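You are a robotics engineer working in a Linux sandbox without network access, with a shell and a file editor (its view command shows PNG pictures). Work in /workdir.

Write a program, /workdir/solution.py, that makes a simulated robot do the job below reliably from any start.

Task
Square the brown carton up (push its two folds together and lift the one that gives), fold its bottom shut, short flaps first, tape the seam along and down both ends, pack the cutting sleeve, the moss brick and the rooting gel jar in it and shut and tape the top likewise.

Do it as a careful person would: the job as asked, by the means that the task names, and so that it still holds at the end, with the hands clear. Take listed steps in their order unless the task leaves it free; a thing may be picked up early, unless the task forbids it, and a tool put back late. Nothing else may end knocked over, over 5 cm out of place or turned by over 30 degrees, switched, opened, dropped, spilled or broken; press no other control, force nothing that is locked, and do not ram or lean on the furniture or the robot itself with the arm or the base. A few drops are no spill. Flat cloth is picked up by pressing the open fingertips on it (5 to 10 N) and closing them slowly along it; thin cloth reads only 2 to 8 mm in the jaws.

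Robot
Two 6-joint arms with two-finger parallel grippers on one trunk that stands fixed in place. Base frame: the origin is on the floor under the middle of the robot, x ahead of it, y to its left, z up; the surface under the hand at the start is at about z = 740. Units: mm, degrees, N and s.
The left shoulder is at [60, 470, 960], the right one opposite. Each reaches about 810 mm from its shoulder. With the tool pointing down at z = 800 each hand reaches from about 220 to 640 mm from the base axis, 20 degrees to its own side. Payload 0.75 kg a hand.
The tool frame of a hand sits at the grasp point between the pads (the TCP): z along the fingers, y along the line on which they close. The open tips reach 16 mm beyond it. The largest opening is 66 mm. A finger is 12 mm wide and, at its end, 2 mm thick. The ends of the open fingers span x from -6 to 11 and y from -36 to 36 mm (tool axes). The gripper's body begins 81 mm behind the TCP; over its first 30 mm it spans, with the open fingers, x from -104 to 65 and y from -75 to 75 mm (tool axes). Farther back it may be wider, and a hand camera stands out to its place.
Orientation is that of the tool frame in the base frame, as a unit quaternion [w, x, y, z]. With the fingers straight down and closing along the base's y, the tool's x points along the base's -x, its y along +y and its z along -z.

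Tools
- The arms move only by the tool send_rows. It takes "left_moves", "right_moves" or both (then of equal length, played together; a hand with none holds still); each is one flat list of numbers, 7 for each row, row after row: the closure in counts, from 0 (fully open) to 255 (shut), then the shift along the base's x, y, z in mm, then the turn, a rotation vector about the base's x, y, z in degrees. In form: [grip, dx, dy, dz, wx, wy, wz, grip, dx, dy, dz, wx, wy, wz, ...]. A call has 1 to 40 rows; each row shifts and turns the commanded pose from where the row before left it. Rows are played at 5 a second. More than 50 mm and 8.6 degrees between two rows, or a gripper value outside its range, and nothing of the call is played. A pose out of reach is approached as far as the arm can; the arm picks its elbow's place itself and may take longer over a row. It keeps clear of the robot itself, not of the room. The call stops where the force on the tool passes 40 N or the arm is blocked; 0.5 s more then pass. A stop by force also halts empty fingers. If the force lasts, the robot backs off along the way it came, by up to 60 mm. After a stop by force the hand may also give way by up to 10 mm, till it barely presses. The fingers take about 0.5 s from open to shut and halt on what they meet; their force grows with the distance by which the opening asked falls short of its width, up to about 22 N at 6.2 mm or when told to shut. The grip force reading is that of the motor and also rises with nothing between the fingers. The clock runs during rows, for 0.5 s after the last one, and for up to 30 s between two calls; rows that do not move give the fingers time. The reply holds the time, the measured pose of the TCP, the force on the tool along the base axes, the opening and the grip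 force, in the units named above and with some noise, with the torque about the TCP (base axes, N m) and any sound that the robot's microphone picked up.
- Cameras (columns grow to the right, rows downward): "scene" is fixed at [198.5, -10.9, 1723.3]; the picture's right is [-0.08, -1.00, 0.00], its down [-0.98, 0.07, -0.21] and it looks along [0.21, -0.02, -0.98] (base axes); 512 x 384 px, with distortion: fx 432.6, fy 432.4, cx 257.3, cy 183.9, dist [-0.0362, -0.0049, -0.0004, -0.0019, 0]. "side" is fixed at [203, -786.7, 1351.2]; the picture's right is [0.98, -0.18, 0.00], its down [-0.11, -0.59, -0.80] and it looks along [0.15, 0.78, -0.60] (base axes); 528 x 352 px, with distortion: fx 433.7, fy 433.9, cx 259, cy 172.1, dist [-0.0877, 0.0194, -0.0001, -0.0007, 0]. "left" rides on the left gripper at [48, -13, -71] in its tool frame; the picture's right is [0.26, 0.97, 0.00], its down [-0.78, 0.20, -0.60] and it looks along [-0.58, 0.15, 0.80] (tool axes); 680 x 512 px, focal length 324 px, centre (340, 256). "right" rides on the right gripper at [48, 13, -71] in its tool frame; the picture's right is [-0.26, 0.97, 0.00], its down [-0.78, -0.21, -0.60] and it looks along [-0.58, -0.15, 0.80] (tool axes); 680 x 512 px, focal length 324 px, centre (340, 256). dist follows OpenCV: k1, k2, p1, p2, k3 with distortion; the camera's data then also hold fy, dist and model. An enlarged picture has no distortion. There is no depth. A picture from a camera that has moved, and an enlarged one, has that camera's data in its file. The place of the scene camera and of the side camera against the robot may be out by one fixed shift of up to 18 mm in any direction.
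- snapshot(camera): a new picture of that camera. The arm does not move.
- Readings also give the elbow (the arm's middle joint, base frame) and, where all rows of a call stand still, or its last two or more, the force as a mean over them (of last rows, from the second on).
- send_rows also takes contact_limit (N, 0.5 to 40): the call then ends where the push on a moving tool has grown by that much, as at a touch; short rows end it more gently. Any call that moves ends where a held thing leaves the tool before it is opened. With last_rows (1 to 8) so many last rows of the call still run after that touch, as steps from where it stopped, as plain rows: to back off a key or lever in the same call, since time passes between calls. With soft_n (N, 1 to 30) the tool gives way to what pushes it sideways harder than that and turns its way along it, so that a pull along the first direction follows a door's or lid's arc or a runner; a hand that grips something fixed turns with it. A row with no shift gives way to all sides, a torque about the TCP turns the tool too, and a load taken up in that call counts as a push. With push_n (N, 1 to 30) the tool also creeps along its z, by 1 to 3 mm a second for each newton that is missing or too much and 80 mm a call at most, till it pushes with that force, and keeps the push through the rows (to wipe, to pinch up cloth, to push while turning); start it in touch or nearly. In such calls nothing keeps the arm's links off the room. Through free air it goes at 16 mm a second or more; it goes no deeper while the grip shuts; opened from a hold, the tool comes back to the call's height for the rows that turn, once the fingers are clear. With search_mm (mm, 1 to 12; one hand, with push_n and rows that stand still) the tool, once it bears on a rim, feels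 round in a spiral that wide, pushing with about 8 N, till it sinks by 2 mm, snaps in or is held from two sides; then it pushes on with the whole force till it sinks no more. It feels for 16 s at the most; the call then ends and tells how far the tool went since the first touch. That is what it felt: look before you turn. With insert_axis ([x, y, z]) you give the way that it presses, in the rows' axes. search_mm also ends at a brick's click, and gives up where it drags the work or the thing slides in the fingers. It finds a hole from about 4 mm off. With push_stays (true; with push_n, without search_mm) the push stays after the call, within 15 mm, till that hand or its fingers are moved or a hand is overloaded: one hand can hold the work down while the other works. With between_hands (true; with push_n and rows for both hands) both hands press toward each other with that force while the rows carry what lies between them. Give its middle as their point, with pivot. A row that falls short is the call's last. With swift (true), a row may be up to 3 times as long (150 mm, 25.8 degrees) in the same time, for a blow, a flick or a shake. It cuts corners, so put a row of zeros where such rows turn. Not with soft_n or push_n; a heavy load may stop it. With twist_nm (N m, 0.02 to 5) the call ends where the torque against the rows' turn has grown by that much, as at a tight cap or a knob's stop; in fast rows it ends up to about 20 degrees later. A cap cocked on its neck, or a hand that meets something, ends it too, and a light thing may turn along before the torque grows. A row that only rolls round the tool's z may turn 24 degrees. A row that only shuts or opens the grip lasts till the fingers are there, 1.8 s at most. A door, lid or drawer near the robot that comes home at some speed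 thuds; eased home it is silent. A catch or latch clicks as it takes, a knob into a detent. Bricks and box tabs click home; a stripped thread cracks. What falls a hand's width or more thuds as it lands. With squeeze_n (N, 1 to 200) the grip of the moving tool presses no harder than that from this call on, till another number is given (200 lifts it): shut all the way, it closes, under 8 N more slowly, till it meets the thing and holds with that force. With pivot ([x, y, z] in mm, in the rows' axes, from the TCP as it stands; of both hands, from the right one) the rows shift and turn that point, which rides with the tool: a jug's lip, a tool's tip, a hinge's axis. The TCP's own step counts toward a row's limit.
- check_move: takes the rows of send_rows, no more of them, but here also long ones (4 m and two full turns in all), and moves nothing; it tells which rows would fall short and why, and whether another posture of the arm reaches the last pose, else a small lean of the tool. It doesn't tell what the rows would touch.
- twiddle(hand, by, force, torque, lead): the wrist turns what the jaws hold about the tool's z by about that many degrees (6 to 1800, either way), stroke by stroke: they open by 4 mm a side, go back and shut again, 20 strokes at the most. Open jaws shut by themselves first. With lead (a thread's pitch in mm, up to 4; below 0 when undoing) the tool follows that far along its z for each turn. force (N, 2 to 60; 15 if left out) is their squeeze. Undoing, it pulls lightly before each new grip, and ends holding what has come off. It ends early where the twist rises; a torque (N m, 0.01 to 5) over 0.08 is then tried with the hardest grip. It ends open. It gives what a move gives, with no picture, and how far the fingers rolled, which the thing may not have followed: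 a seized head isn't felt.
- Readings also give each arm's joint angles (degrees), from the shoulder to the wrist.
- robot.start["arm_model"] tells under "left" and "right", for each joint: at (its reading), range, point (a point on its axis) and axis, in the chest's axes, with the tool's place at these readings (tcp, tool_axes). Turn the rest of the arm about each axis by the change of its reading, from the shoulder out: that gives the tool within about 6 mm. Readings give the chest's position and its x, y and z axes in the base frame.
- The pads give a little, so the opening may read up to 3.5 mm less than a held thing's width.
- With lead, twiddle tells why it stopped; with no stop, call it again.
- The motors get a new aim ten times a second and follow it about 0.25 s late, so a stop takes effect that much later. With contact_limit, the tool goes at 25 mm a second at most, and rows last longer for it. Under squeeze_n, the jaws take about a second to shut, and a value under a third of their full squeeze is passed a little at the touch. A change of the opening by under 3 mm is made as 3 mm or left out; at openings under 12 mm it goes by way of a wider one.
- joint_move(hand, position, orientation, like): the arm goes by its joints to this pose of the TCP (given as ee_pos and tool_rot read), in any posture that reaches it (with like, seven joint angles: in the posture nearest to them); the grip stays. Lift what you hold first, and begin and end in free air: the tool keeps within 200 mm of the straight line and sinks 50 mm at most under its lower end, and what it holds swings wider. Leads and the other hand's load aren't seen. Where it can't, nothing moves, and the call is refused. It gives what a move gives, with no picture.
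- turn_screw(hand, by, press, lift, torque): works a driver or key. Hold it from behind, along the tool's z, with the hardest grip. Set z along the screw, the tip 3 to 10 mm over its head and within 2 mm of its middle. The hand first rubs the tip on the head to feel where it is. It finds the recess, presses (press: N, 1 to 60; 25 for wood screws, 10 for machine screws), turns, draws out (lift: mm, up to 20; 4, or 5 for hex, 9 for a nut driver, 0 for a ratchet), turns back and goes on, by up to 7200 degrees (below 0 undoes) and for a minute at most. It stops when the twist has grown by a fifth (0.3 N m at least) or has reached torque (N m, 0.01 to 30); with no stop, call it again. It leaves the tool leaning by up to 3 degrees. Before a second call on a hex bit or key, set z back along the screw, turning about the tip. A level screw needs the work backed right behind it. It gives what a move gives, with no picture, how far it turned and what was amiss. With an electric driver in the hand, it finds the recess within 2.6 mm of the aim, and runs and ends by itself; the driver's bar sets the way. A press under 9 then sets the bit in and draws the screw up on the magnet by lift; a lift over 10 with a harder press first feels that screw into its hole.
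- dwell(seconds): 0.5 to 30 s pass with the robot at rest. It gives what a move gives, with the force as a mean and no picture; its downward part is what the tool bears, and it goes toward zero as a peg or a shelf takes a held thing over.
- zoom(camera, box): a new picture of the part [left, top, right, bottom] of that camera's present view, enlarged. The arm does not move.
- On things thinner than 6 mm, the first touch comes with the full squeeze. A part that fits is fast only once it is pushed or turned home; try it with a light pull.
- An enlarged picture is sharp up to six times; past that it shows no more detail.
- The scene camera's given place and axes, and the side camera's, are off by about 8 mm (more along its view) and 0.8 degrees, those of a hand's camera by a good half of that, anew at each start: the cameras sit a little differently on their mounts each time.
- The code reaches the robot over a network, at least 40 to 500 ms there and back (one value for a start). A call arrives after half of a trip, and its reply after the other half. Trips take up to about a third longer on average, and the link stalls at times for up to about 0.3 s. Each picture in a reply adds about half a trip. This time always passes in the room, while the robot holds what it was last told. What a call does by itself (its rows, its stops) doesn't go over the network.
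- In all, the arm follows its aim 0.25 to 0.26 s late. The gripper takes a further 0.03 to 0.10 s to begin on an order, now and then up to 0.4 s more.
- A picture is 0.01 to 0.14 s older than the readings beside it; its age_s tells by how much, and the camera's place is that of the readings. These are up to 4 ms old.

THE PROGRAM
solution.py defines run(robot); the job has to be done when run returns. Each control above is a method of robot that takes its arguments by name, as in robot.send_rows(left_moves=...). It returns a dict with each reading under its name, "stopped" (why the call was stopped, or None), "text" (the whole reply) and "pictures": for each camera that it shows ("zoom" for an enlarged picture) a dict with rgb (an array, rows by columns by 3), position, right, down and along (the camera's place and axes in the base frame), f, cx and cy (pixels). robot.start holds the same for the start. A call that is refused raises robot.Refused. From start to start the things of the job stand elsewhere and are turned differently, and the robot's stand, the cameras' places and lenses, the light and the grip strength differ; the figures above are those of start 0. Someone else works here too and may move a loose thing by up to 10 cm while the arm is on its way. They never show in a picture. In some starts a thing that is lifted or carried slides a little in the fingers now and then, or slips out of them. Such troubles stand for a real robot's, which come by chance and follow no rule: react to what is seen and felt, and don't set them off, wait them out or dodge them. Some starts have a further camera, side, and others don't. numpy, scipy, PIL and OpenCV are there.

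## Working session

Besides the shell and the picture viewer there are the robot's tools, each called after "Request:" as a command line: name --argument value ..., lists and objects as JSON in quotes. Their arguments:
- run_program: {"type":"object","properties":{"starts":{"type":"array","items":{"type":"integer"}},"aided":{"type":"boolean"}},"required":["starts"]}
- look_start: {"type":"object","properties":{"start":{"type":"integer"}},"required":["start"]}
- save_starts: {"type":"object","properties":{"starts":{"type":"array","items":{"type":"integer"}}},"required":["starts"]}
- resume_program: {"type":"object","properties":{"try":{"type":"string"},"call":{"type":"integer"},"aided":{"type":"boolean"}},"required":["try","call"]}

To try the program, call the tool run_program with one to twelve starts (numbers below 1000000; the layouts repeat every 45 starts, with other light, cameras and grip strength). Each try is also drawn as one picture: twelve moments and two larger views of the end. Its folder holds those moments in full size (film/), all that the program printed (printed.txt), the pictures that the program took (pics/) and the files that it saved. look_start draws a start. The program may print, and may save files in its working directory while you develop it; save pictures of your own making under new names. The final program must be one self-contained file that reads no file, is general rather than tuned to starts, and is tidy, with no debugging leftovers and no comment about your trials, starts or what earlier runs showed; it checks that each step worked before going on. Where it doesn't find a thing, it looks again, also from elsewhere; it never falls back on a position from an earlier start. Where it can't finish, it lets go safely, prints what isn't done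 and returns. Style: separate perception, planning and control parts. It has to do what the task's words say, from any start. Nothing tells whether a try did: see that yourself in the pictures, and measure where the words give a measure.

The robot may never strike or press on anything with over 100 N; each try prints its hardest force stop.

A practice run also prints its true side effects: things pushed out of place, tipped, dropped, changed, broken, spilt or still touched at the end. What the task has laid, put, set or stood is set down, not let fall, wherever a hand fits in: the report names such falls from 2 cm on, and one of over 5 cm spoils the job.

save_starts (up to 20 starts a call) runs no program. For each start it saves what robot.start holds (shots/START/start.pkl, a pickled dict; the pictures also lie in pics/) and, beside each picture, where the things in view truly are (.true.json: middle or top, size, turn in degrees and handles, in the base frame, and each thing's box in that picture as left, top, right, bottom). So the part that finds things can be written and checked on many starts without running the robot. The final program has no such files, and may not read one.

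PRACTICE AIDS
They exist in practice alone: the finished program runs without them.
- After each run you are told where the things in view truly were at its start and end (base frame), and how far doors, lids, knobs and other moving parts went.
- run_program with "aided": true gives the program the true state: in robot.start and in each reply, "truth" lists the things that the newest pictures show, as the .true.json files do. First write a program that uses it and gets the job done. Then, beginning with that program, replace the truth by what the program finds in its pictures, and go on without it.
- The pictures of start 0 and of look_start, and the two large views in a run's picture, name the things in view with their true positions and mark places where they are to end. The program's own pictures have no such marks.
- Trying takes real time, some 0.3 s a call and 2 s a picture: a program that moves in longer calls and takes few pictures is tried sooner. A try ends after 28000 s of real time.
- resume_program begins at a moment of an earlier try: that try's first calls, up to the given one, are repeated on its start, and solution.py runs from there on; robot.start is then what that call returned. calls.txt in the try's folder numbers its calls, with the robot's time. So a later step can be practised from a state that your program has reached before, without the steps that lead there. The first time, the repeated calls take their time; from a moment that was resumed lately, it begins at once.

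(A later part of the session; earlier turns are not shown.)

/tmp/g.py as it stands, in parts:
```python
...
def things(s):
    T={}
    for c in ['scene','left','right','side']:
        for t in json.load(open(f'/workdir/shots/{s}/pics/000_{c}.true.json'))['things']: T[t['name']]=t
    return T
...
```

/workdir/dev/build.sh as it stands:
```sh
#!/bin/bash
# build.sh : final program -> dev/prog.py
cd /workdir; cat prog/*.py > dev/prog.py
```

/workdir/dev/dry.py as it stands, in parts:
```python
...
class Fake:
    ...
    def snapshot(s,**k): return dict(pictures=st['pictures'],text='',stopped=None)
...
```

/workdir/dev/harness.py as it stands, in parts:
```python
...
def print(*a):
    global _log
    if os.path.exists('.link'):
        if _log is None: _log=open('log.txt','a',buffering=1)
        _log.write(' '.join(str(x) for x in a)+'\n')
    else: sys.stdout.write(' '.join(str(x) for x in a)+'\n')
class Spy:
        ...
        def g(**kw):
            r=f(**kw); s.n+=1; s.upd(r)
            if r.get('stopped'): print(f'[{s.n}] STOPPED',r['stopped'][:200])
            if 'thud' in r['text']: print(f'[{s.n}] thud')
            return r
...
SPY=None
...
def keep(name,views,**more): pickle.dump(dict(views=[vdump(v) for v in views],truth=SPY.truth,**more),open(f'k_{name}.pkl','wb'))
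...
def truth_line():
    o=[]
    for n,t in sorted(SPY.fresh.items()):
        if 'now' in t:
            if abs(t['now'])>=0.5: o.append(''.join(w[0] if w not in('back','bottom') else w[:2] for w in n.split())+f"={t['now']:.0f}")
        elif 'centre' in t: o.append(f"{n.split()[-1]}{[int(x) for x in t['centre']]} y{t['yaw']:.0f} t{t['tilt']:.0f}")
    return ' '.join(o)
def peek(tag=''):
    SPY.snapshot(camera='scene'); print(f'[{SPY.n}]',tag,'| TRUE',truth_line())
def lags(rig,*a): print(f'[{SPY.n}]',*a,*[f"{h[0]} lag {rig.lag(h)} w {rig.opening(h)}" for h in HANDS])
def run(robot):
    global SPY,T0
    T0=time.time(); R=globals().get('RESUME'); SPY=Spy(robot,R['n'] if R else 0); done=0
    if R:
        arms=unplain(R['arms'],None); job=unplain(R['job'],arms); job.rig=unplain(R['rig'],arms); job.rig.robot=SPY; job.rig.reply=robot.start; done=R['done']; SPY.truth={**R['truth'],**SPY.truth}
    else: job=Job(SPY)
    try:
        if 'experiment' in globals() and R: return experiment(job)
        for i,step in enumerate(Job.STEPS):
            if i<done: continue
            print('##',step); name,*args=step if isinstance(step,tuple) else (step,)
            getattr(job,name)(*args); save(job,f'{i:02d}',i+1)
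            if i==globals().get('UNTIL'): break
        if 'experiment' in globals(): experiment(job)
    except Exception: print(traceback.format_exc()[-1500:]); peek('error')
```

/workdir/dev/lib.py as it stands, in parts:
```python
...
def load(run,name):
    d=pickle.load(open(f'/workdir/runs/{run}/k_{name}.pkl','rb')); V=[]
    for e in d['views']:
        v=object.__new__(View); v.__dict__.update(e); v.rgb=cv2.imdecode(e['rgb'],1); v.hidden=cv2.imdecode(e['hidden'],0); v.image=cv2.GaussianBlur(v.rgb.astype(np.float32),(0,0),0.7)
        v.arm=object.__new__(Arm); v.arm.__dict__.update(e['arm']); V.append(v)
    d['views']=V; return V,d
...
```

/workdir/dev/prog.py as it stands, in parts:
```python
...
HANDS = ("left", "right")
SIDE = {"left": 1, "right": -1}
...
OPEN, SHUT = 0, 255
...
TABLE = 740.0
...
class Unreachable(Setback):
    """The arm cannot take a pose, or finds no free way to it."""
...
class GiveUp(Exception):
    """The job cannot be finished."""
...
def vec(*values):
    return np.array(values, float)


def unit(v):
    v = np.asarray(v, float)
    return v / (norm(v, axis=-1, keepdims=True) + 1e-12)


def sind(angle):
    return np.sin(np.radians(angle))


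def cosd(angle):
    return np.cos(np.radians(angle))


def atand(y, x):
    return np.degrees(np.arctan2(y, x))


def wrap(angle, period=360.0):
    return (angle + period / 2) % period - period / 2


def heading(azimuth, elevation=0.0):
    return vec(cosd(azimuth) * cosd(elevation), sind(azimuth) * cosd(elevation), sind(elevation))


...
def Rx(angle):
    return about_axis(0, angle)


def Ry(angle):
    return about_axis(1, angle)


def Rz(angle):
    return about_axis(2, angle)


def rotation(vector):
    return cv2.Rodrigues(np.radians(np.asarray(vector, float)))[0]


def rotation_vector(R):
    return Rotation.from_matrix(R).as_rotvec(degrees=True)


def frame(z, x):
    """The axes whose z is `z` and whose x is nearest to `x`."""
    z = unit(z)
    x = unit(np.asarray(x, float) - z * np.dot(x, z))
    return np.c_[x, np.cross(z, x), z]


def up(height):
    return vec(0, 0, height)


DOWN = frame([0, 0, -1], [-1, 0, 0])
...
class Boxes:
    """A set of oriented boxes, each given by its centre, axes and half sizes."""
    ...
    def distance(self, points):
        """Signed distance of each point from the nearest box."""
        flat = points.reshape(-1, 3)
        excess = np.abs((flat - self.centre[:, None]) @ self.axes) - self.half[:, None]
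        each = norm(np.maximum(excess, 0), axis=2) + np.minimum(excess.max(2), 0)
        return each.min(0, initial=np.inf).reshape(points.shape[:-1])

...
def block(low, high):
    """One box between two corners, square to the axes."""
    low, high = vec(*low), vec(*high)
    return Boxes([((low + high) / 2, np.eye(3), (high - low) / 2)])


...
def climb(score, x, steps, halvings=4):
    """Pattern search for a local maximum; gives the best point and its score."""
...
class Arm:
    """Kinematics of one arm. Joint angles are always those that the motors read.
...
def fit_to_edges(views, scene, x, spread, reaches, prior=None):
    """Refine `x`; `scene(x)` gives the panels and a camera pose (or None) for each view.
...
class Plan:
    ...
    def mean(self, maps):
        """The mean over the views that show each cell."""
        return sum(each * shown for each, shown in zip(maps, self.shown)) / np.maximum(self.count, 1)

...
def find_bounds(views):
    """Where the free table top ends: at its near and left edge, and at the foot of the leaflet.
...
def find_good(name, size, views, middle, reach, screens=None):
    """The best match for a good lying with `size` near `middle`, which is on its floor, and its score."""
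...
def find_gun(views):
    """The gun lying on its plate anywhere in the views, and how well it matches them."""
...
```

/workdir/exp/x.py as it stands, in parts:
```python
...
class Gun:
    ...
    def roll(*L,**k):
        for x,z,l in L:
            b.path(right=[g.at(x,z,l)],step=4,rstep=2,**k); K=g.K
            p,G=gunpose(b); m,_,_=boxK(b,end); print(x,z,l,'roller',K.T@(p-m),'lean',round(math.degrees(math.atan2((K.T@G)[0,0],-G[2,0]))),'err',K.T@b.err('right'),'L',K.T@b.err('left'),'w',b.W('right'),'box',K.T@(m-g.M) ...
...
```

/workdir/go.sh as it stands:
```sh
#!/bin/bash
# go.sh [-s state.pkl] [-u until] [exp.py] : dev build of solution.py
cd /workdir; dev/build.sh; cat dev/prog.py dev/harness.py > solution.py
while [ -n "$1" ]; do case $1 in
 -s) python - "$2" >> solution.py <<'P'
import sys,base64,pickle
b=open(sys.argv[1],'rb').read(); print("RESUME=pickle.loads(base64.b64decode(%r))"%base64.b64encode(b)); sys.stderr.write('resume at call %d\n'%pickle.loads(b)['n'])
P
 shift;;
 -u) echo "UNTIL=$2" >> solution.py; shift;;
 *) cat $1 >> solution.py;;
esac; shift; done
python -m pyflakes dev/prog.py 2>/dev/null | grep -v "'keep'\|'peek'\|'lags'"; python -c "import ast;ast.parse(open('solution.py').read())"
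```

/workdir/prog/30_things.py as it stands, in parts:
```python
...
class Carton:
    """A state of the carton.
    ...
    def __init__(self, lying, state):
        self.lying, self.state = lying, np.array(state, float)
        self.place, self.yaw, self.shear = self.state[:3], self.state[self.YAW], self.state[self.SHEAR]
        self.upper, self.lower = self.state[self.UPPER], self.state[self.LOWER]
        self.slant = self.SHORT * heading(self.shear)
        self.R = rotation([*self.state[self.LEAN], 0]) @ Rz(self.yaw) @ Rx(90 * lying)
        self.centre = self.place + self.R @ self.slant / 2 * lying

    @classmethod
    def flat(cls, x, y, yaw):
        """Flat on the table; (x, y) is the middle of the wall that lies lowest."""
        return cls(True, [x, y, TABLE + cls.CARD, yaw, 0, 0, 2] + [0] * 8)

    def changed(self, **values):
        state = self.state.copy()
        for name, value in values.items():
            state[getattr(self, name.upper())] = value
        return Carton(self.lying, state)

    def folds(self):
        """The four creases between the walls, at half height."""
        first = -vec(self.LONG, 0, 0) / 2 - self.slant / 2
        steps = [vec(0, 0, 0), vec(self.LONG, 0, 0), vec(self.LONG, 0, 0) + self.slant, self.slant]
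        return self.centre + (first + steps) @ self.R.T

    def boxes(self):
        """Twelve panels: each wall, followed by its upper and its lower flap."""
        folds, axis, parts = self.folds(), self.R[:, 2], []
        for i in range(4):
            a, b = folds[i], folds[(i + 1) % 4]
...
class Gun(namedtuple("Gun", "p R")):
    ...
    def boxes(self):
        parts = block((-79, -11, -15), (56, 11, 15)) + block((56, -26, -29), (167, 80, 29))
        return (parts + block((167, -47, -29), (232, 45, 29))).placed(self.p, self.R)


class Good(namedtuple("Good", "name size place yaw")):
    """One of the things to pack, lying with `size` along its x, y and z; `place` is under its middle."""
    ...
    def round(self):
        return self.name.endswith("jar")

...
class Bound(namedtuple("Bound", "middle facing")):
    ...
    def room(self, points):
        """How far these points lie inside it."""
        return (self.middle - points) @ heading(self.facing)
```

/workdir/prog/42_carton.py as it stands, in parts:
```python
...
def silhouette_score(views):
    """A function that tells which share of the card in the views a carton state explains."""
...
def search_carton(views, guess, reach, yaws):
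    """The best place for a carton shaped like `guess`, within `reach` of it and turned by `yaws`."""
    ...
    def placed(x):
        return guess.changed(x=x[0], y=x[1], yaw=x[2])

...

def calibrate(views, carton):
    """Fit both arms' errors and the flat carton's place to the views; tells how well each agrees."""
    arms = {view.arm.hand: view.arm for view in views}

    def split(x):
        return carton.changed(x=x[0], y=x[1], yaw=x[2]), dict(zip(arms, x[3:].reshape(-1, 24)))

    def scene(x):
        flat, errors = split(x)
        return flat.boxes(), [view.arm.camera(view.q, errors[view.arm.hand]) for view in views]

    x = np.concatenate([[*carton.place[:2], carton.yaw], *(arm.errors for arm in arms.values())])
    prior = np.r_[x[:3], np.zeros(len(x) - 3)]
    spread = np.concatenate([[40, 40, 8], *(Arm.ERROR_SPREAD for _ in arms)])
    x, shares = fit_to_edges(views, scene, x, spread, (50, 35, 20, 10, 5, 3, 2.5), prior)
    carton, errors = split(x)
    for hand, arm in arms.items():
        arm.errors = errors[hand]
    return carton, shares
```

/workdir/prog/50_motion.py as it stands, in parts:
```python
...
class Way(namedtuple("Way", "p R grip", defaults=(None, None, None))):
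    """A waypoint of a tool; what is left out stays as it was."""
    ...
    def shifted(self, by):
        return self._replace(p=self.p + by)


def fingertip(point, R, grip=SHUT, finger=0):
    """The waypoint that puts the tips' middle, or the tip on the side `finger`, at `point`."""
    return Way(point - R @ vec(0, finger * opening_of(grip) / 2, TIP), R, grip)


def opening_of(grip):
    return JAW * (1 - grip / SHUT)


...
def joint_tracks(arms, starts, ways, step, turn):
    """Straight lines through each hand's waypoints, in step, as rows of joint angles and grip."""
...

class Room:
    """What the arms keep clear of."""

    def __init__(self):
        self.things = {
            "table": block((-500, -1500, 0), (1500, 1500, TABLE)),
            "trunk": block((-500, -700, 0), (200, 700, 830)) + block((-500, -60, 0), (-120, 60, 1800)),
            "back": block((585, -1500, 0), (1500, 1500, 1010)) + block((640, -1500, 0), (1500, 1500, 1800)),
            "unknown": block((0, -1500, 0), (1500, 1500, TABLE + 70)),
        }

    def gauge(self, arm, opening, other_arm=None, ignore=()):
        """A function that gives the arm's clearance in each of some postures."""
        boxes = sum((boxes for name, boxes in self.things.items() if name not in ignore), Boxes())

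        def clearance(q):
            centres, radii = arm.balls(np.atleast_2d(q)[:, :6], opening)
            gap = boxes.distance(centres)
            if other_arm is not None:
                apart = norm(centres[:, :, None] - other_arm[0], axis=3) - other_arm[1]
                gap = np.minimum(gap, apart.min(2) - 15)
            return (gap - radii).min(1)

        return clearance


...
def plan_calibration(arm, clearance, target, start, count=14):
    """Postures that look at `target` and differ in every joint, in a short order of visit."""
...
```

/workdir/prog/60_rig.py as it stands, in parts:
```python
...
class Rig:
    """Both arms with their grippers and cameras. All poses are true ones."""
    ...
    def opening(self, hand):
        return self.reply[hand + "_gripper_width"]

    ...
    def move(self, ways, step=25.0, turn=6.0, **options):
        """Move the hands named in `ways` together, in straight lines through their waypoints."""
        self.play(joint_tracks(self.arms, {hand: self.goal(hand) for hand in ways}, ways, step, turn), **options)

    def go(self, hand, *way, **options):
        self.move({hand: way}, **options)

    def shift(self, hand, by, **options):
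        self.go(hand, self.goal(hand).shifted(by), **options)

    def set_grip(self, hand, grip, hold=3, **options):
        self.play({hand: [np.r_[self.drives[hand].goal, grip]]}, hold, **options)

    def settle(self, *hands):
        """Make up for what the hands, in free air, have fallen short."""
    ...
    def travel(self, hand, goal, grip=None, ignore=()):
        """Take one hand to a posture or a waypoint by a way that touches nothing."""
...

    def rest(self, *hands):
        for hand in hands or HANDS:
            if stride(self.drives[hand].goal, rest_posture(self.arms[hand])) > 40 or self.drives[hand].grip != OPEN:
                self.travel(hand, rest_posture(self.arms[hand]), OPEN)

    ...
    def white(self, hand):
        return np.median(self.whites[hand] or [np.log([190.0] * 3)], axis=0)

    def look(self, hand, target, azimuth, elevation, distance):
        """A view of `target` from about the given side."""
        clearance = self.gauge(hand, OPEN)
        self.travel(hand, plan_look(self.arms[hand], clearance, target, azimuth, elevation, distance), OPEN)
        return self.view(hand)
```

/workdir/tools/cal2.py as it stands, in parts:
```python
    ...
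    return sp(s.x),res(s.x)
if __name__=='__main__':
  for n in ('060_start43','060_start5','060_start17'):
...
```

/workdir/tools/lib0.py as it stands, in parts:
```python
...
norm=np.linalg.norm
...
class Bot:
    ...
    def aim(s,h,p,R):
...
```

```bash
cd /workdir && python - <<'E'
def sub(p,a,b):
    s=open(p).read(); assert a in s,(p,a); open(p,'w').write(s.replace(a,b,1))
sub('prog/30_things.py','''    def changed(self, **values):''','''    @classmethod
    def standing(cls, x, y, yaw):
        """Squared, and standing on its open flaps."""
        return cls(False, [x, y, TABLE + cls.RIM + cls.FLAP, yaw, 0, 0, 84] + [0] * 8)

    def at(self, x, y, z):
        return self.centre + self.R @ vec(x, y, z)

    def facing(self, yaw):
        """The same standing carton, numbered from whichever long wall brings its yaw nearest to `yaw`."""
        turns = round((yaw - self.yaw) / 180)
        return self.changed(yaw=self.yaw + 180 * turns, upper=np.roll(self.upper, 2 * turns), lower=np.roll(self.lower, 2 * turns))

    def changed(self, **values):''')
sub('prog/50_motion.py','''def opening_of(grip):''','''def aim(azimuth, tilt):
    """The tool leaning to point toward `azimuth`, with its body's bulky side that way and its jaws across."""
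    return Rz(azimuth) @ Ry(-tilt) @ DOWN


def inward(hand, yaw, tilt):
    """The tool leaning to point toward the other hand, its jaws in the plane of the lean."""
    return Rz(yaw) @ Rx(-tilt * SIDE[hand]) @ DOWN


def opening_of(grip):''')
sub('prog/50_motion.py','''class Room:''','''def reachable(arms, ways):
    """Whether the arms can follow these waypoints."""
    try:
        joint_tracks(arms, {hand: way[0] for hand, way in ways.items()}, ways, 40, 15)
    except Unreachable:
        return False
    return True


class Room:''')
sub('prog/60_rig.py','''    def rest(self, *hands):''','''    def approach(self, ways):
        """Bring the hands to their first waypoints, having made sure that they can follow the others."""
        if not reachable(self.arms, ways):
            raise Unreachable("the arms cannot follow the plan")
        for hand, way in ways.items():
            self.travel(hand, way[0])
        self.settle(*ways)

    def rest(self, *hands):''')
sub('prog/42_carton.py','''def calibrate(views, carton):''','''def fit_carton(views, guess, reach=50, yaws=(-20, 0, 20)):
    """The state of the carton, starting from a guess at it, and the share of its edges that the views bear out."""
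    carton, _ = search_carton(views, guess, reach, yaws)
    score = silhouette_score(views)
    steps = np.r_[6, 6, 0, 3, 0, 0, 8 * carton.lying, [0] * 8]
    state, _ = climb(lambda state: score(Carton(guess.lying, state)), carton.state, steps, 3)
    spread = np.r_[10, 10, 1.5, 5, 0.5, 0.5, 6, [2 if carton.lying else 10] * 4, [2] * 4]
    state, shares = fit_to_edges(views, lambda state: (Carton(guess.lying, state).boxes(), [None] * len(views)),
                                 state, spread, (12, 6, 4, 2.5))
    return Carton(guess.lying, state), shares.mean()


def calibrate(views, carton):''')
E
cat > prog/55_plans.py <<'E'
# ======================================================================================
# Planning: where to work, and the waypoints of each operation
# ======================================================================================

def plan_site(near):
    """Where the carton is to stand: between the hands, and well on the table."""
    site = vec(370, -15, TABLE)
    return site + vec(np.clip(100 - near.room(site), 0, 35), 0, 0)


def footprint(good):
    return good.boxes().corners()[0]


def in_the_way(good, site):
    return good.place[1] < site[1] + 205 or footprint(good)[:, 1].min() < site[1] + 170


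def grasp(good, azimuth, tilt, depth, offset=0.0):
    """The waypoint with the tips `depth` under the good's top, `offset` from its middle toward `azimuth`."""
    azimuth += 0 if good.round else wrap(good.yaw - azimuth, 180)
    return fingertip(good.top + heading(azimuth) * offset - up(depth), aim(azimuth, tilt), OPEN)


def carried(way, good, to):
    """Where a hand that holds `good` at `way` has to be for the good to lie like `to`."""
    turn = Rz(to.yaw - good.yaw)
    return way._replace(p=to.place + turn @ (way.p - good.place), R=turn @ way.R)


def plan_parking(good, others, site, bounds):
    """The nearest free place for a good, out of the way, with room for the fingers at its sides."""
    solid = sum((other.boxes() for other in others), Boxes())
    outline = np.array([(x, y, 0) for x in np.linspace(-1, 1, 7) for y in np.linspace(-1, 1, 5)])
    options = []
    for x, y, yaw in itertools.product(range(270, 600, 10), range(190, 330, 10), (0, 90)):
        spot = good._replace(place=vec(x, y, TABLE), yaw=good.yaw + (0 if good.round else wrap(yaw - good.yaw, 180)))
        points = spot.place + up(10) + outline * spot.size / 2 @ Rz(spot.yaw).T
        fingers = spot.place + up(10) + np.outer((-45, 45), Rz(spot.yaw)[:, 1])
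        if not in_the_way(spot, site) and min(bound.room(points).min() for bound in bounds) > 10:
            gap = solid.distance(np.vstack([points, fingers])).min()
            options.append((norm(spot.place - good.place) - 1.2 * min(y, site[1] + 270) + 30 * max(0, 20 - gap), gap, spot))
    _, gap, spot = min(options, key=lambda option: option[0], default=(0, 0, None))
    if gap < 8:
        raise GiveUp(f"there is no place to put the {good.name} aside")
    return spot


def plan_slide(carton, goal, press=11.0):
    """Press on the flat carton, and slide it to lie like `goal`."""

    def pin(flat, height):
        return fingertip(flat.centre * (1, 1, 0) + up(TABLE + 9 + height), Rz(flat.yaw + 90) @ DOWN, OPEN)

    between = [Carton(True, carton.state + share * (goal.state - carton.state)) for share in np.linspace(0, 1, 6)]
    return {"right": [pin(carton, 40), *(pin(flat, -press) for flat in between), pin(goal, 40)]}


class Erection:
    """Squaring the flat carton: the left hand stops the left fold, the right one pushes and lifts the other."""

    def __init__(self, carton):
        self.yaw, self.axes = carton.yaw + 90, Rz(carton.yaw + 90)
        self.stop, self.hinge = carton.folds()[:2]

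    def fold(self, angle):
        """Where the right fold is when the walls have opened by `angle`."""
        return self.hinge + self.axes @ vec(0, -cosd(angle), sind(angle)) * Carton.SHORT

    def angle(self, tip):
        _, y, z = (tip - self.hinge) @ self.axes
        return atand(z, -y)

    def left(self, out, height, tilt=25):
        R = aim(self.yaw + 90, -tilt)
        return fingertip(self.stop + self.axes @ vec(0, out + 7, height - Carton.CARD), R, OPEN)

    def right(self, point, tilt=25):
        return fingertip(point, inward("right", self.yaw, tilt), OPEN, -1)

    def near_fold(self, out, height):
        return self.right(self.fold(2) * (1, 1, 0) + self.axes @ vec(0, -out, TABLE + height))

    def pushing(self, angle, push):
        fold = self.fold(angle)
        return self.right(fold + unit(self.stop - fold) * push + self.axes @ vec(0, -4, 2))

    def bearing(self, angle, height):
        """Both right fingertips on the upper corner."""
        return self.right(self.fold(angle) + self.axes @ vec(0, 2, height), 0)

    def ways(self):
        return {"left": [self.left(10, 60), self.left(3, -10), self.left(3, -6, 38)],
                "right": [self.near_fold(10, 60), self.pushing(45, 20), self.pushing(90, 18), self.bearing(133, -8)]}


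def wall_pinch(carton, back=0.0):
    """The right hand's grip on the long wall numbered 2, through its upper flap."""
    middle = carton.centre + carton.R @ (carton.slant / 2 + vec(0, Carton.CARD / 2, Carton.RIM + 6 + back))
    return Way(middle, carton.R @ frame([0, 0, -1], [1, 0, 0]))


def plan_stand_up(carton, goal):
    """The ways to the grip, with the carton through the air, and away from it."""
    start, end = wall_pinch(carton), wall_pinch(goal.changed(shear=carton.shear))
    corners = (carton.boxes().corners().reshape(-1, 3) - start.p) @ start.R
    turn, carry = rotation_vector(end.R @ start.R.T), []
    for share in np.linspace(0, 1, 11):
        p, R = start.p + share * (end.p - start.p), rotation(share * turn) @ start.R
        carry.append(Way(p + up(max(0, TABLE + 25 - (p + corners @ R.T)[:, 2].min())), R))
    ready = wall_pinch(carton, 100)._replace(grip=OPEN)
    return [ready, start], carry + [end.shifted(-up(2))], [wall_pinch(goal, 105)]


E
cat > prog/70_job.py <<'E'
# ======================================================================================
# The job
# ======================================================================================

class Job:
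    def __init__(self, robot):
        self.rig = Rig(robot)
        self.carton = self.gun = self.bounds = self.site = None
        self.goods = {}

    # ---- finding things

    def calibrate(self):
        """Find the flat carton, and both arms' errors against it."""
        rig = self.rig
        rig.rest()
        for _ in range(3):
            views = []
            for hand in HANDS:
                views.append(rig.look(hand, vec(420, SIDE[hand] * 60 - 120, TABLE), SIDE[hand] * 110, 75, 480))
                rig.rest(hand)
            carton, _ = search_carton(views, Carton.flat(420, -150, -90), 200, (-40, -20, 0, 20, 40))
            for hand, arm in rig.arms.items():
                for q in plan_calibration(arm, rig.gauge(hand), carton.centre, rig.q(hand)):
                    rig.travel(hand, q)
                    views.append(rig.view(hand))
                rig.rest(hand)
            for view in views:
                view.white = rig.white(view.arm.hand)
            carton, shares = calibrate(views, carton)
            if np.median(shares) > 0.6:
                return self.note(carton)
        raise GiveUp("the flat carton is not to be seen")

    def note(self, thing):
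        """Take a thing to be where it was last seen or put."""
        if isinstance(thing, Good):
            self.goods[thing.name], name = thing, thing.name
        else:
            name = type(thing).__name__.lower()
            setattr(self, name, thing)
        self.rig.room.things[name] = thing.boxes()
        return thing

    def sweep(self, turn=0):
        """Views of all the table's left part."""
        looks = ((360, 60, 100, 65), (520, 60, 140, 65), (520, 220, 180, 70), (360, 220, 60, 75), (440, 130, 190, 55), (400, 380, 180, 80))
        return [self.rig.look("left", vec(x, y, TABLE), azimuth + turn, elevation, 430) for x, y, azimuth, elevation in looks]

    def survey(self):
        self.goods = {}
        self.note(self.carton)
        views = []
        for turn in (0, 25, -25):
            views += self.sweep(turn)
            goods = [find_good(name, size, views, vec(440, 130, TABLE), 240) for name, size in Good.SIZES.items()]
            bounds = find_bounds(views)
            print([(g.place, g.yaw, round(float(s), 2)) for g, s in goods], bounds)
            if min(score for _, score in goods) > 0.4 and min(score for score, _ in bounds[1:]) > 0.25:
                break
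        else:
            raise GiveUp("the goods are not all to be seen")
        self.bounds = [bound for _, bound in bounds]
        self.site = plan_site(self.bounds[0])
        for good, _ in goods:
            self.note(good)
        self.rig.rest()
        self.seek_gun()
        self.rig.room.furnish(self.bounds[2])

    def seek_gun(self):
        for sides in (((180, 80), (120, 65)), ((90, 70), (210, 65)), ((150, 55), (60, 80))):
            gun, score = find_gun([self.rig.look("right", vec(430, -570, TABLE), *side, 460) for side in sides])
            if score > 0.45:
                return self.note(gun)
        raise GiveUp("the tape gun is not to be seen")

    def seek_good(self, name):
        good = self.goods[name]
        views = [self.rig.look("left", good.top, azimuth, 70, 400) for azimuth in (100, 170)]
        for turn in (0, 25, -25):
            found, score = find_good(name, Good.SIZES[name], views, good.place * (1, 1, 0) + up(TABLE), 200, self.carton.boxes())
            if score > 0.4:
                return self.note(found)
            views += self.sweep(turn)
        raise GiveUp(f"the {name} is not to be seen")

    def observe(self, guess):
        """Look at the carton from both sides; `guess` is how it should be by now."""
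        rig = self.rig
        self.note(guess)
        views = [rig.look(hand, guess.centre, SIDE[hand] * 125, 55, 420) for hand in HANDS]
        carton, share = fit_carton(views, guess)
        carton = judge(self, views, guess, carton, share)
        return self.note(carton)

    # ---- the goods

    def pick(self, name, azimuth, tilt, depth, offset=0.0):
        """Grip a good with the left hand, after a last look at it; gives the good and the grip."""
        rig = self.rig
        for _ in range(5):
            good = self.goods[name]
            way = grasp(good, azimuth, tilt, depth, offset)
            rig.approach({"left": [way.shifted(-way.R[:, 2] * 110)]})
            seen, score = find_good(name, good.size, [rig.view("left")], good.place, 20)
            print(name, seen.place - good.place, round(wrap(seen.yaw - good.yaw, 180), 1), round(float(score), 2))
            if score < 0.3 or norm(seen.place - good.place) > 12:
                self.seek_good(name)
                continue
            good = self.note(seen)
            way = grasp(good, azimuth, tilt, depth, offset)
            rig.go("left", way.shifted(up(depth + 12)))
            rig.settle("left")
            rig.go("left", way, step=10)
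            rig.settle("left")
            rig.set_grip("left", SHUT, hold=6, squeeze_n=8)
            lags(rig, "gripped")
            if abs(rig.opening("left") - good.size[1] + 1) < 5:
                del rig.room.things[name]
                return good, way._replace(grip=SHUT)
            rig.set_grip("left", OPEN)
            rig.shift("left", up(80))
            self.seek_good(name)
        raise GiveUp(f"the {name} cannot be gripped")

    def park(self):
        """Put the goods aside that lie where the carton is to be worked on."""
        rig = self.rig
        for name in Good.SIZES:
            if in_the_way(self.goods[name], self.site):
                others = [good for good in self.goods.values() if good.name != name]
                spot = plan_parking(self.goods[name], others, self.site, self.bounds)
                azimuth = -45 if spot.round else spot.yaw + wrap(-45 - spot.yaw, 180)
                azimuth += self.goods[name].yaw - spot.yaw
                good, way = self.pick(name, azimuth, 15, spot.size[2] - 12)
                spot = spot._replace(yaw=good.yaw + (0 if good.round else wrap(spot.yaw - good.yaw + azimuth * 0, 180)))
                end, lift = carried(way, good, spot), up(50)
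                rig.go("left", way.shifted(lift), end.shifted(lift), end.shifted(up(10)))
                rig.settle("left")
                rig.go("left", end.shifted(-up(1)), step=5)
                rig.set_grip("left", OPEN)
                rig.shift("left", up(80))
                self.note(spot)
                peek(f"parked {name} {spot.place} {spot.yaw}")
        rig.rest()

    # ---- the carton

    def perform(self, ways, **options):
        """Carry out a plan whose first waypoints lie in free air."""
        self.rig.approach(ways)
        self.rig.move({hand: way[1:] for hand, way in ways.items()}, **options)

    def place_flat(self):
        """Slide the flat carton to where both hands reach its folds."""
        goal = Carton.flat(self.site[0] + 30, self.site[1] - 110, -90)
        for _ in range(3):
            if norm(self.carton.place - goal.place) < 25 and abs(self.carton.yaw - goal.yaw) < 10:
                return
            self.perform(plan_slide(self.carton, goal), step=12)
            self.observe(goal)

    def square(self):
        rig, plan = self.rig, Erection(self.carton)
        rig.approach(plan.ways())
        rig.move({"left": [plan.left(10, 15)], "right": [plan.near_fold(8, 20)]})
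        rig.settle(*HANDS)
        rig.move({"left": [plan.left(7, -10), plan.left(3, -10)], "right": [plan.near_fold(8, 6), plan.near_fold(-12, 6)]}, step=5)
        lags(rig, "touch")
        rig.go("right", plan.near_fold(-14, 36), step=8)
        peek("lifted")
        for push in (20, 26):
            rig.go("right", plan.near_fold(-push, 36), step=4)
            lags(rig, "push"); peek()
        for angle, push, tilt in ((15, 24, 25), (22, 25, 25), (30, 25, 25), (40, 22, 25), (55, 20, 30), (70, 18, 38), (80, 18, 38), (90, 18, 38)):
            rig.move({"left": [plan.left(3, -8, tilt)], "right": [plan.pushing(angle, push)]}, step=8)
            lags(rig, angle)
        peek("up")
        rig.go("left", plan.left(8, 20, 38), plan.left(70, 110, 38))
        rig.rest("left")
        rig.go("right", *(plan.bearing(angle, -12) for angle in (92, 100, 110, 120, 130, 136)), step=8, turn=3, hold=50)
        lags(rig, "over"); peek()
        rig.go("right", *(plan.bearing(angle, 0) for angle in (125, 110, 95, 80)), plan.bearing(78, 70), step=10)
        self.observe(self.carton.changed(shear=82))

    def stand_up(self):
        rig, goal = self.rig, Carton.standing(*self.site[:2], -90)
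        reach, carry, leave = plan_stand_up(self.carton, goal)
        rig.rest("left")
        self.perform({"right": reach}, step=15)
        rig.settle("right")
        rig.set_grip("right", SHUT, squeeze_n=200)
        lags(rig, "pinched")
        rig.go("right", *carry[:-1], step=20)
        rig.settle("right")
        rig.go("right", carry[-1], step=6)
        rig.set_grip("right", OPEN)
        rig.go("right", *leave)
        self.observe(goal)

    STEPS = ("calibrate", "survey", "park", "place_flat", "square", "stand_up")

E
python - <<'E'
def sub(p,a,b):
    s=open(p).read(); assert a in s,(p,a); open(p,'w').write(s.replace(a,b,1))
sub('/workdir/prog/50_motion.py','''    def gauge(self, arm,''','''    def furnish(self, foot):
        """Replace the cautious guesses by the leaflet, which leans back from this foot."""
        del self.things["unknown"]
        leaflet = block((0, -225, 0), (200, 225, 340)).placed(foot.middle, Rz(foot.facing) @ Ry(30))
        self.things["back"] = leaflet + block((660, -1500, 0), (1500, 1500, 1800))

    def gauge(self, arm,''')
sub('/workdir/dev/harness.py','def run(robot):','''def gauge(job):
    if not hasattr(job,'_g'):
        t=SPY.truth['brown carton']; job._g=(vec(*t['centre'][:2],0),job.carton.place*(1,1,0),job.carton.yaw-t['yaw']); print('gauge',job._g[1]-job._g[0],round(job._g[2],1))
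    a,b,w=job._g; return lambda p:Rz(w)@(vec(*p)-a)+b
def true_carton(job,like):
    """the truth as a Carton numbered like `like`"""
    T=SPY.truth; g=gauge(job); piv={n:g(t['pivot']) for n,t in T.items() if 'flap' in n}
    if len(piv)<8 and not like.lying: return None
    if like.lying:
        t=T['brown carton']; p=g(t['centre']); return like.changed(x=p[0],y=p[1],z=p[2]+1.75,yaw=t['yaw']+job._g[2],shear=T['left wall']['now'])
    c=np.mean(list(piv.values()),0); yaw=like.yaw+wrap(T['brown carton']['yaw']+job._g[2]-like.yaw,180); C=like.changed(x=c[0],y=c[1],z=c[2],yaw=yaw)
    L={n:(p-c)@Rz(yaw) for n,p in piv.items()}; U=np.zeros(4); D=np.zeros(4); m={}
    for n,l in L.items():
        i=(0 if l[1]<0 else 2) if n.split()[0] in('front','back') else (1 if l[0]>0 else 3); (U if l[2]>0 else D)[i]=T[n]['now']; m[i]=l
    return C.changed(upper=U,lower=D,shear=atand(*(m[2]-m[0])[1::-1]))
NOBS=[0]
def judge(job,views,guess,carton,share):
    if not SPY.truth: print(f'[{SPY.n}] EST',carton.state[[0,1,2,3,6]],carton.upper,carton.lower,round(share,2)); keep(f'o{SPY.n}',views,guess=(guess.lying,guess.state),true=None); return carton
    SPY.snapshot(camera='scene'); t=true_carton(job,carton)
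    keep(f'o{SPY.n}',views,guess=(guess.lying,guess.state),true=None if t is None else (t.lying,t.state))
    if t is None: print(f'[{SPY.n}] EST',carton.state,truth_line()); return carton
    print(f'[{SPY.n}] TRUE',t.state[[0,1,2,3,6]],t.upper,t.lower,'tilt',SPY.truth['brown carton']['tilt'],'ERR',(carton.state-t.state)[[0,1,2,3,6]],carton.upper-t.upper,round(share,2))
    return t if globals().get('USE_TRUTH') else carton
def run(robot):''')
sub('/workdir/dev/harness.py','''    try:
        if 'experiment' ''','''    try:
        if done==1 and SPY.truth: gauge(job)
        if 'experiment' ''')
sub('/workdir/dev/harness.py',"getattr(job,name)(*args); save","getattr(job,name)(*args)\n            if i==0 and SPY.truth: gauge(job)\n            save")
E
sed -i "s/'keep'\\\\|/'keep'\\\\|'judge'\\\\|/" go.sh; ./go.sh -s runs/064_start21/st_00.pkl; grep -n judge go.sh
```

```text
13:python -m pyflakes dev/prog.py 2>/dev/null | grep -v "'keep'\|'judge'\|'peek'\|'lags'"; python -c "import ast;ast.parse(open('solution.py').read())"resume at call 86
```

```bash
cd /workdir/dev && cat > t_reach.py <<'E'
from lib import *
st=pickle.load(open('/workdir/shots/43/start.pkl','rb')); A={h:Arm(h,st) for h in HANDS}
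def margin(ways):
    try: T=joint_tracks(A,{h:w[0] for h,w in ways.items()},ways,30,10)
    except Unreachable as e: return str(e)[4:30]
    return ' '.join(f"{h[0]}:"+'%d/%d'%(np.minimum(t[:,:6]-Arm.LOW,Arm.HIGH-t[:,:6]).min(),np.minimum(t[:,:6]-Arm.LOW,Arm.HIGH-t[:,:6]).min(0).argmin()) for h,t in T.items())
if __name__=='__main__':
  for x in (370,405):
    for yaw in (-110,-100,-90,-80,-70):
        c=Carton.flat(x+30,-125,yaw); r,ca,l=plan_stand_up(c.changed(shear=82),Carton.standing(x,-15,-90))
        print(x,yaw,margin(Erection(c).ways()),'|',margin({'right':r+ca+l}))
E
python t_reach.py
```

```text
370 -110 l:2/1 r:9/4 | right arm's joints do not 
370 -100 l:10/1 r:18/4 | right arm does not reach [
370 -90 l:10/4 r:26/4 | right arm does not reach [
370 -80 left arm's joints do not a | right arm does not reach [
370 -70 left arm's joints do not a | right arm does not reach [
405 -110 left arm's joints do not a | right arm does not reach [
405 -100 l:4/1 r:20/4 | right arm does not reach [
405 -90 l:10/1 r:25/1 | right arm does not reach [
405 -80 l:3/4 r:26/1 | right arm does not reach [
405 -70 left arm's joints do not a | right arm does not reach [
```

```bash
cd /workdir && cat > tools/sub.py <<'E'
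def sub(p,a,b):
    p='/workdir/'+p; s=open(p).read(); assert a in s,(p,a); open(p,'w').write(s.replace(a,b,1))
def cut(p,a,b,new):
    "replace from marker a up to (not including) marker b"
    p='/workdir/'+p; s=open(p).read(); i=s.index(a); j=s.index(b,i+1) if b else len(s); open(p,'w').write(s[:i]+new+s[j:])
E
PYTHONPATH=tools python - <<'E'
from sub import *
sub('prog/55_plans.py','vec(0, Carton.CARD / 2, Carton.RIM + 6 + back)','vec(35, Carton.CARD / 2, Carton.RIM + 6 + back)')
sub('prog/55_plans.py','good.place[1] < site[1] + 205 or footprint(good)[:, 1].min() < site[1] + 170','footprint(good)[:, 1].min() < site[1] + 200')
sub('prog/70_job.py','Carton.flat(self.site[0] + 30, self.site[1] - 110, -90)','Carton.flat(400, self.site[1] - 97, -92)')
sub('prog/70_job.py','''        rig, goal = self.rig, Carton.standing(*self.site[:2], -90)
        reach, carry, leave = plan_stand_up(self.carton, goal)
''','''        rig = self.rig
        for y in range(-30, -140, -10):
            goal = Carton.standing(self.site[0], y, -90)
            reach, carry, leave = plan_stand_up(self.carton, goal)
            if reachable(rig.arms, {"right": reach + carry + leave}):
                break
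''')
sub('prog/55_plans.py','[wall_pinch(goal, 105)]','[end.shifted(up(45)), end.shifted(up(100) - vec(10, 40, 0))]')
E
dev/build.sh; cd dev; sed -i 's/^  for x in (370,405):/  for x,y in ((370,-50),(370,-70),(405,-80),(405,-100)):/; s/Carton.flat(x+30,-125,yaw)/Carton.flat(400,-112,yaw)/; s/Carton.standing(x,-15,-90)/Carton.standing(x,y,-90)/' t_reach.py; python t_reach.py
```

```text
370 -110 l:4/1 r:8/4 | r:15/2
370 -100 l:11/1 r:17/4 | r:15/2
370 -90 l:10/4 r:26/4 | r:15/2
370 -80 left arm's joints do not a | r:15/2
370 -70 left arm's joints do not a | r:15/2
370 -110 l:4/1 r:8/4 | r:20/4
370 -100 l:11/1 r:17/4 | r:22/2
370 -90 l:10/4 r:26/4 | r:22/2
370 -80 left arm's joints do not a | r:22/2
370 -70 left arm's joints do not a | r:15/4
405 -110 l:4/1 r:8/4 | r:11/2
405 -100 l:11/1 r:17/4 | r:11/2
405 -90 l:10/4 r:26/4 | r:11/2
405 -80 left arm's joints do not a | r:11/2
405 -70 left arm's joints do not a | r:11/2
405 -110 l:4/1 r:8/4 | r:18/2
405 -100 l:11/1 r:17/4 | r:18/2
405 -90 l:10/4 r:26/4 | r:18/2
405 -80 left arm's joints do not a | r:18/2
405 -70 left arm's joints do not a | r:12/4
```

```bash
cd /workdir && sed -i 's/self.site\[1\] - 97, -92)/self.site[1] - 97, -94)/; s/abs(self.carton.yaw - goal.yaw) < 10/abs(self.carton.yaw - goal.yaw) < 8/' prog/70_job.py && ./go.sh -s runs/064_start21/st_00.pkl
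```

```text
resume at call 86
```

Request:
resume_program --try "064_start21" --call 86 --aided true

```text
start 21: the program ran to its end; ended at 222 s after 18 calls; force stops 0; side effects: none; picture: runs/065_start21/film.png
truly, at the start (base frame, mm): brown carton middle [373.0, -171.0, 742.0], turned -61.0 degrees; cutting sleeve middle [512.0, 83.0, 759.0], turned -121.0 degrees; brown carton inside top [335.0, -193.0, 818.0], turned -61.0 degrees; moss brick middle [402.0, 82.0, 756.0], turned -91.0 degrees; rooting gel jar middle [319.0, 129.0, 760.0], turned -123.0 degrees; brown carton front bottom flap middle [296.0, -214.0, 742.0], turned to 0.0 degrees (shut 90.0, open 0.0); brown carton back bottom flap middle [369.0, -345.0, 751.0], turned to 0.0 degrees (shut 90.0, open 0.0); brown carton left bottom flap middle [282.0, -182.0, 748.0], turned to 0.0 degrees (shut 90.0, open 0.0); brown carton back wall middle [447.0, -302.0, 751.0], turned to 178.0 degrees (shut 90.0, open 0.0); brown carton left wall middle [356.0, -140.0, 748.0], turned to 2.0 degrees (shut 90.0, open 0.0); brown carton right bottom flap middle [390.0, -374.0, 744.0], turned to -0.0 degrees (shut 90.0, open 0.0); brown carton right wall middle [464.0, -332.0, 744.0], turned to 2.0 degrees (shut 90.0, open 0.0); brown carton front top flap middle [451.0, -127.0, 742.0], turned to 0.0 degrees (shut 90.0, open 0.0); brown carton left top flap middle [430.0, -99.0, 748.0], turned to 0.0 degrees (shut 90.0, open 0.0); brown carton back top flap middle [524.0, -258.0, 751.0], turned to 0.0 degrees (shut 90.0, open 0.0); brown carton right top flap middle [538.0, -291.0, 744.0], turned to -0.0 degrees (shut 90.0, open 0.0)
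truly, at the end (base frame, mm): brown carton middle [373.0, -171.0, 742.0], turned -61.0 degrees; cutting sleeve middle [512.0, 83.0, 759.0], turned -121.0 degrees; brown carton inside top [335.0, -193.0, 818.0], turned -61.0 degrees; moss brick middle [402.0, 82.0, 756.0], turned -91.0 degrees; rooting gel jar middle [319.0, 129.0, 760.0], turned -123.0 degrees; red tape gun middle [373.0, -556.0, 769.0], turned 26.0 degrees; brown carton right bottom flap middle [390.0, -374.0, 744.0], turned to -0.0 degrees (shut 90.0, open 0.0); brown carton back bottom flap middle [369.0, -345.0, 751.0], turned to 0.0 degrees (shut 90.0, open 0.0); brown carton right wall middle [464.0, -332.0, 744.0], turned to 2.0 degrees (shut 90.0, open 0.0); brown carton back wall middle [447.0, -302.0, 751.0], turned to 178.0 degrees (shut 90.0, open 0.0); brown carton right top flap middle [538.0, -291.0, 744.0], turned to -0.0 degrees (shut 90.0, open 0.0); brown carton back top flap middle [524.0, -258.0, 751.0], turned to 0.0 degrees (shut 90.0, open 0.0); brown carton front bottom flap middle [296.0, -214.0, 742.0], turned to 0.0 degrees (shut 90.0, open 0.0); brown carton left bottom flap middle [282.0, -182.0, 748.0], turned to 0.0 degrees (shut 90.0, open 0.0); brown carton left wall middle [356.0, -140.0, 748.0], turned to 2.0 degrees (shut 90.0, open 0.0)
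truly, parts that move: brown carton front bottom flap turns from 90 (shut) to 0 (open) degrees: 0 at the start, 0 to 0 on the way, 0 at the end; brown carton back bottom flap turns from 90 (shut) to 0 (open) degrees: 0 at the start, 0 to 0 on the way, 0 at the end; brown carton left bottom flap turns from 90 (shut) to 0 (open) degrees: 0 at the start, 0 to 0 on the way, 0 at the end; brown carton back wall turns from 90 (shut) to 0 (open) degrees: 178 at the start, 178 to 178 on the way, 178 at the end; brown carton left wall turns from 90 (shut) to 0 (open) degrees: 2 at the start, 2 to 2 on the way, 2 at the end; brown carton right bottom flap turns from 90 (shut) to 0 (open) degrees: -0 at the start, -0 to -0 on the way, -0 at the end; brown carton right wall turns from 90 (shut) to 0 (open) degrees: 2 at the start, 2 to 2 on the way, 2 at the end; brown carton front top flap turns from 90 (shut) to 0 (open) degrees: 0 at the start, 0 to 0 on the way, 0 at the end
```

```bash
cd /workdir && cat > tools/log.sh <<'E'
#!/bin/bash
# log.sh [lines] : logs of the newest run number
cd /workdir; N=$(ls runs | sort -V | tail -1 | cut -d_ -f1); for R in runs/${N}_*; do echo $R; tail -n ${1:-80} $R/log.txt | cut -c1-${2:-230}; grep -A12 Traceback $R/printed.txt; done; true
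E
chmod +x tools/log.sh; tools/log.sh
```

```text
runs/065_start21
gauge [-1.2 -1.1  0. ] -0.1
## survey
[(array([511.5,  79.5, 740. ]), np.float64(58.5), 0.58), (array([402. ,  80.5, 740. ]), np.float64(90.0), 0.77), (array([320., 126., 740.]), np.float64(0.0), 0.76)] [(np.float32(0.5903388), Bound(middle=array([ 182., -150.,  740.]
== saved 01 call 103 t 21
## park
Traceback (most recent call last):
  File "solution.py", line 1660, in run
    getattr(job,name)(*args)
    ~~~~~~~~~~~~~~~~~^^^^^^^
  File "solution.py", line 1499, in park
    good, way = self.pick(name, azimuth, 15, spot.size[2] - 12)
                ~~~~~~~~~^^^^^^^^^^^^^^^^^^^^^^^^^^^^^^^^^^^^^^
  File "solution.py", line 1468, in pick
    rig.approach({"left": [way.shifted(-way.R[:, 2] * 110)]})
    ~~~~~~~~~~~~^^^^^^^^^^^^^^^^^^^^^^^^^^^^^^^^^^^^^^^^^^^^^
  File "solution.py", line 1336, in approach
    raise Unreachable("the arms cannot follow the plan")
<run_path>.Unreachable: the arms cannot follow the plan

[104] error | TRUE baw=178 carton[373, -171, 742] y-61 t0 sleeve[512, 83, 759] y-121 t0 lw=2 brick[402, 82, 756] y-91 t0 gun[373, -556, 769] y26 t0 rw=2 jar[319, 129, 760] y-123 t0
```

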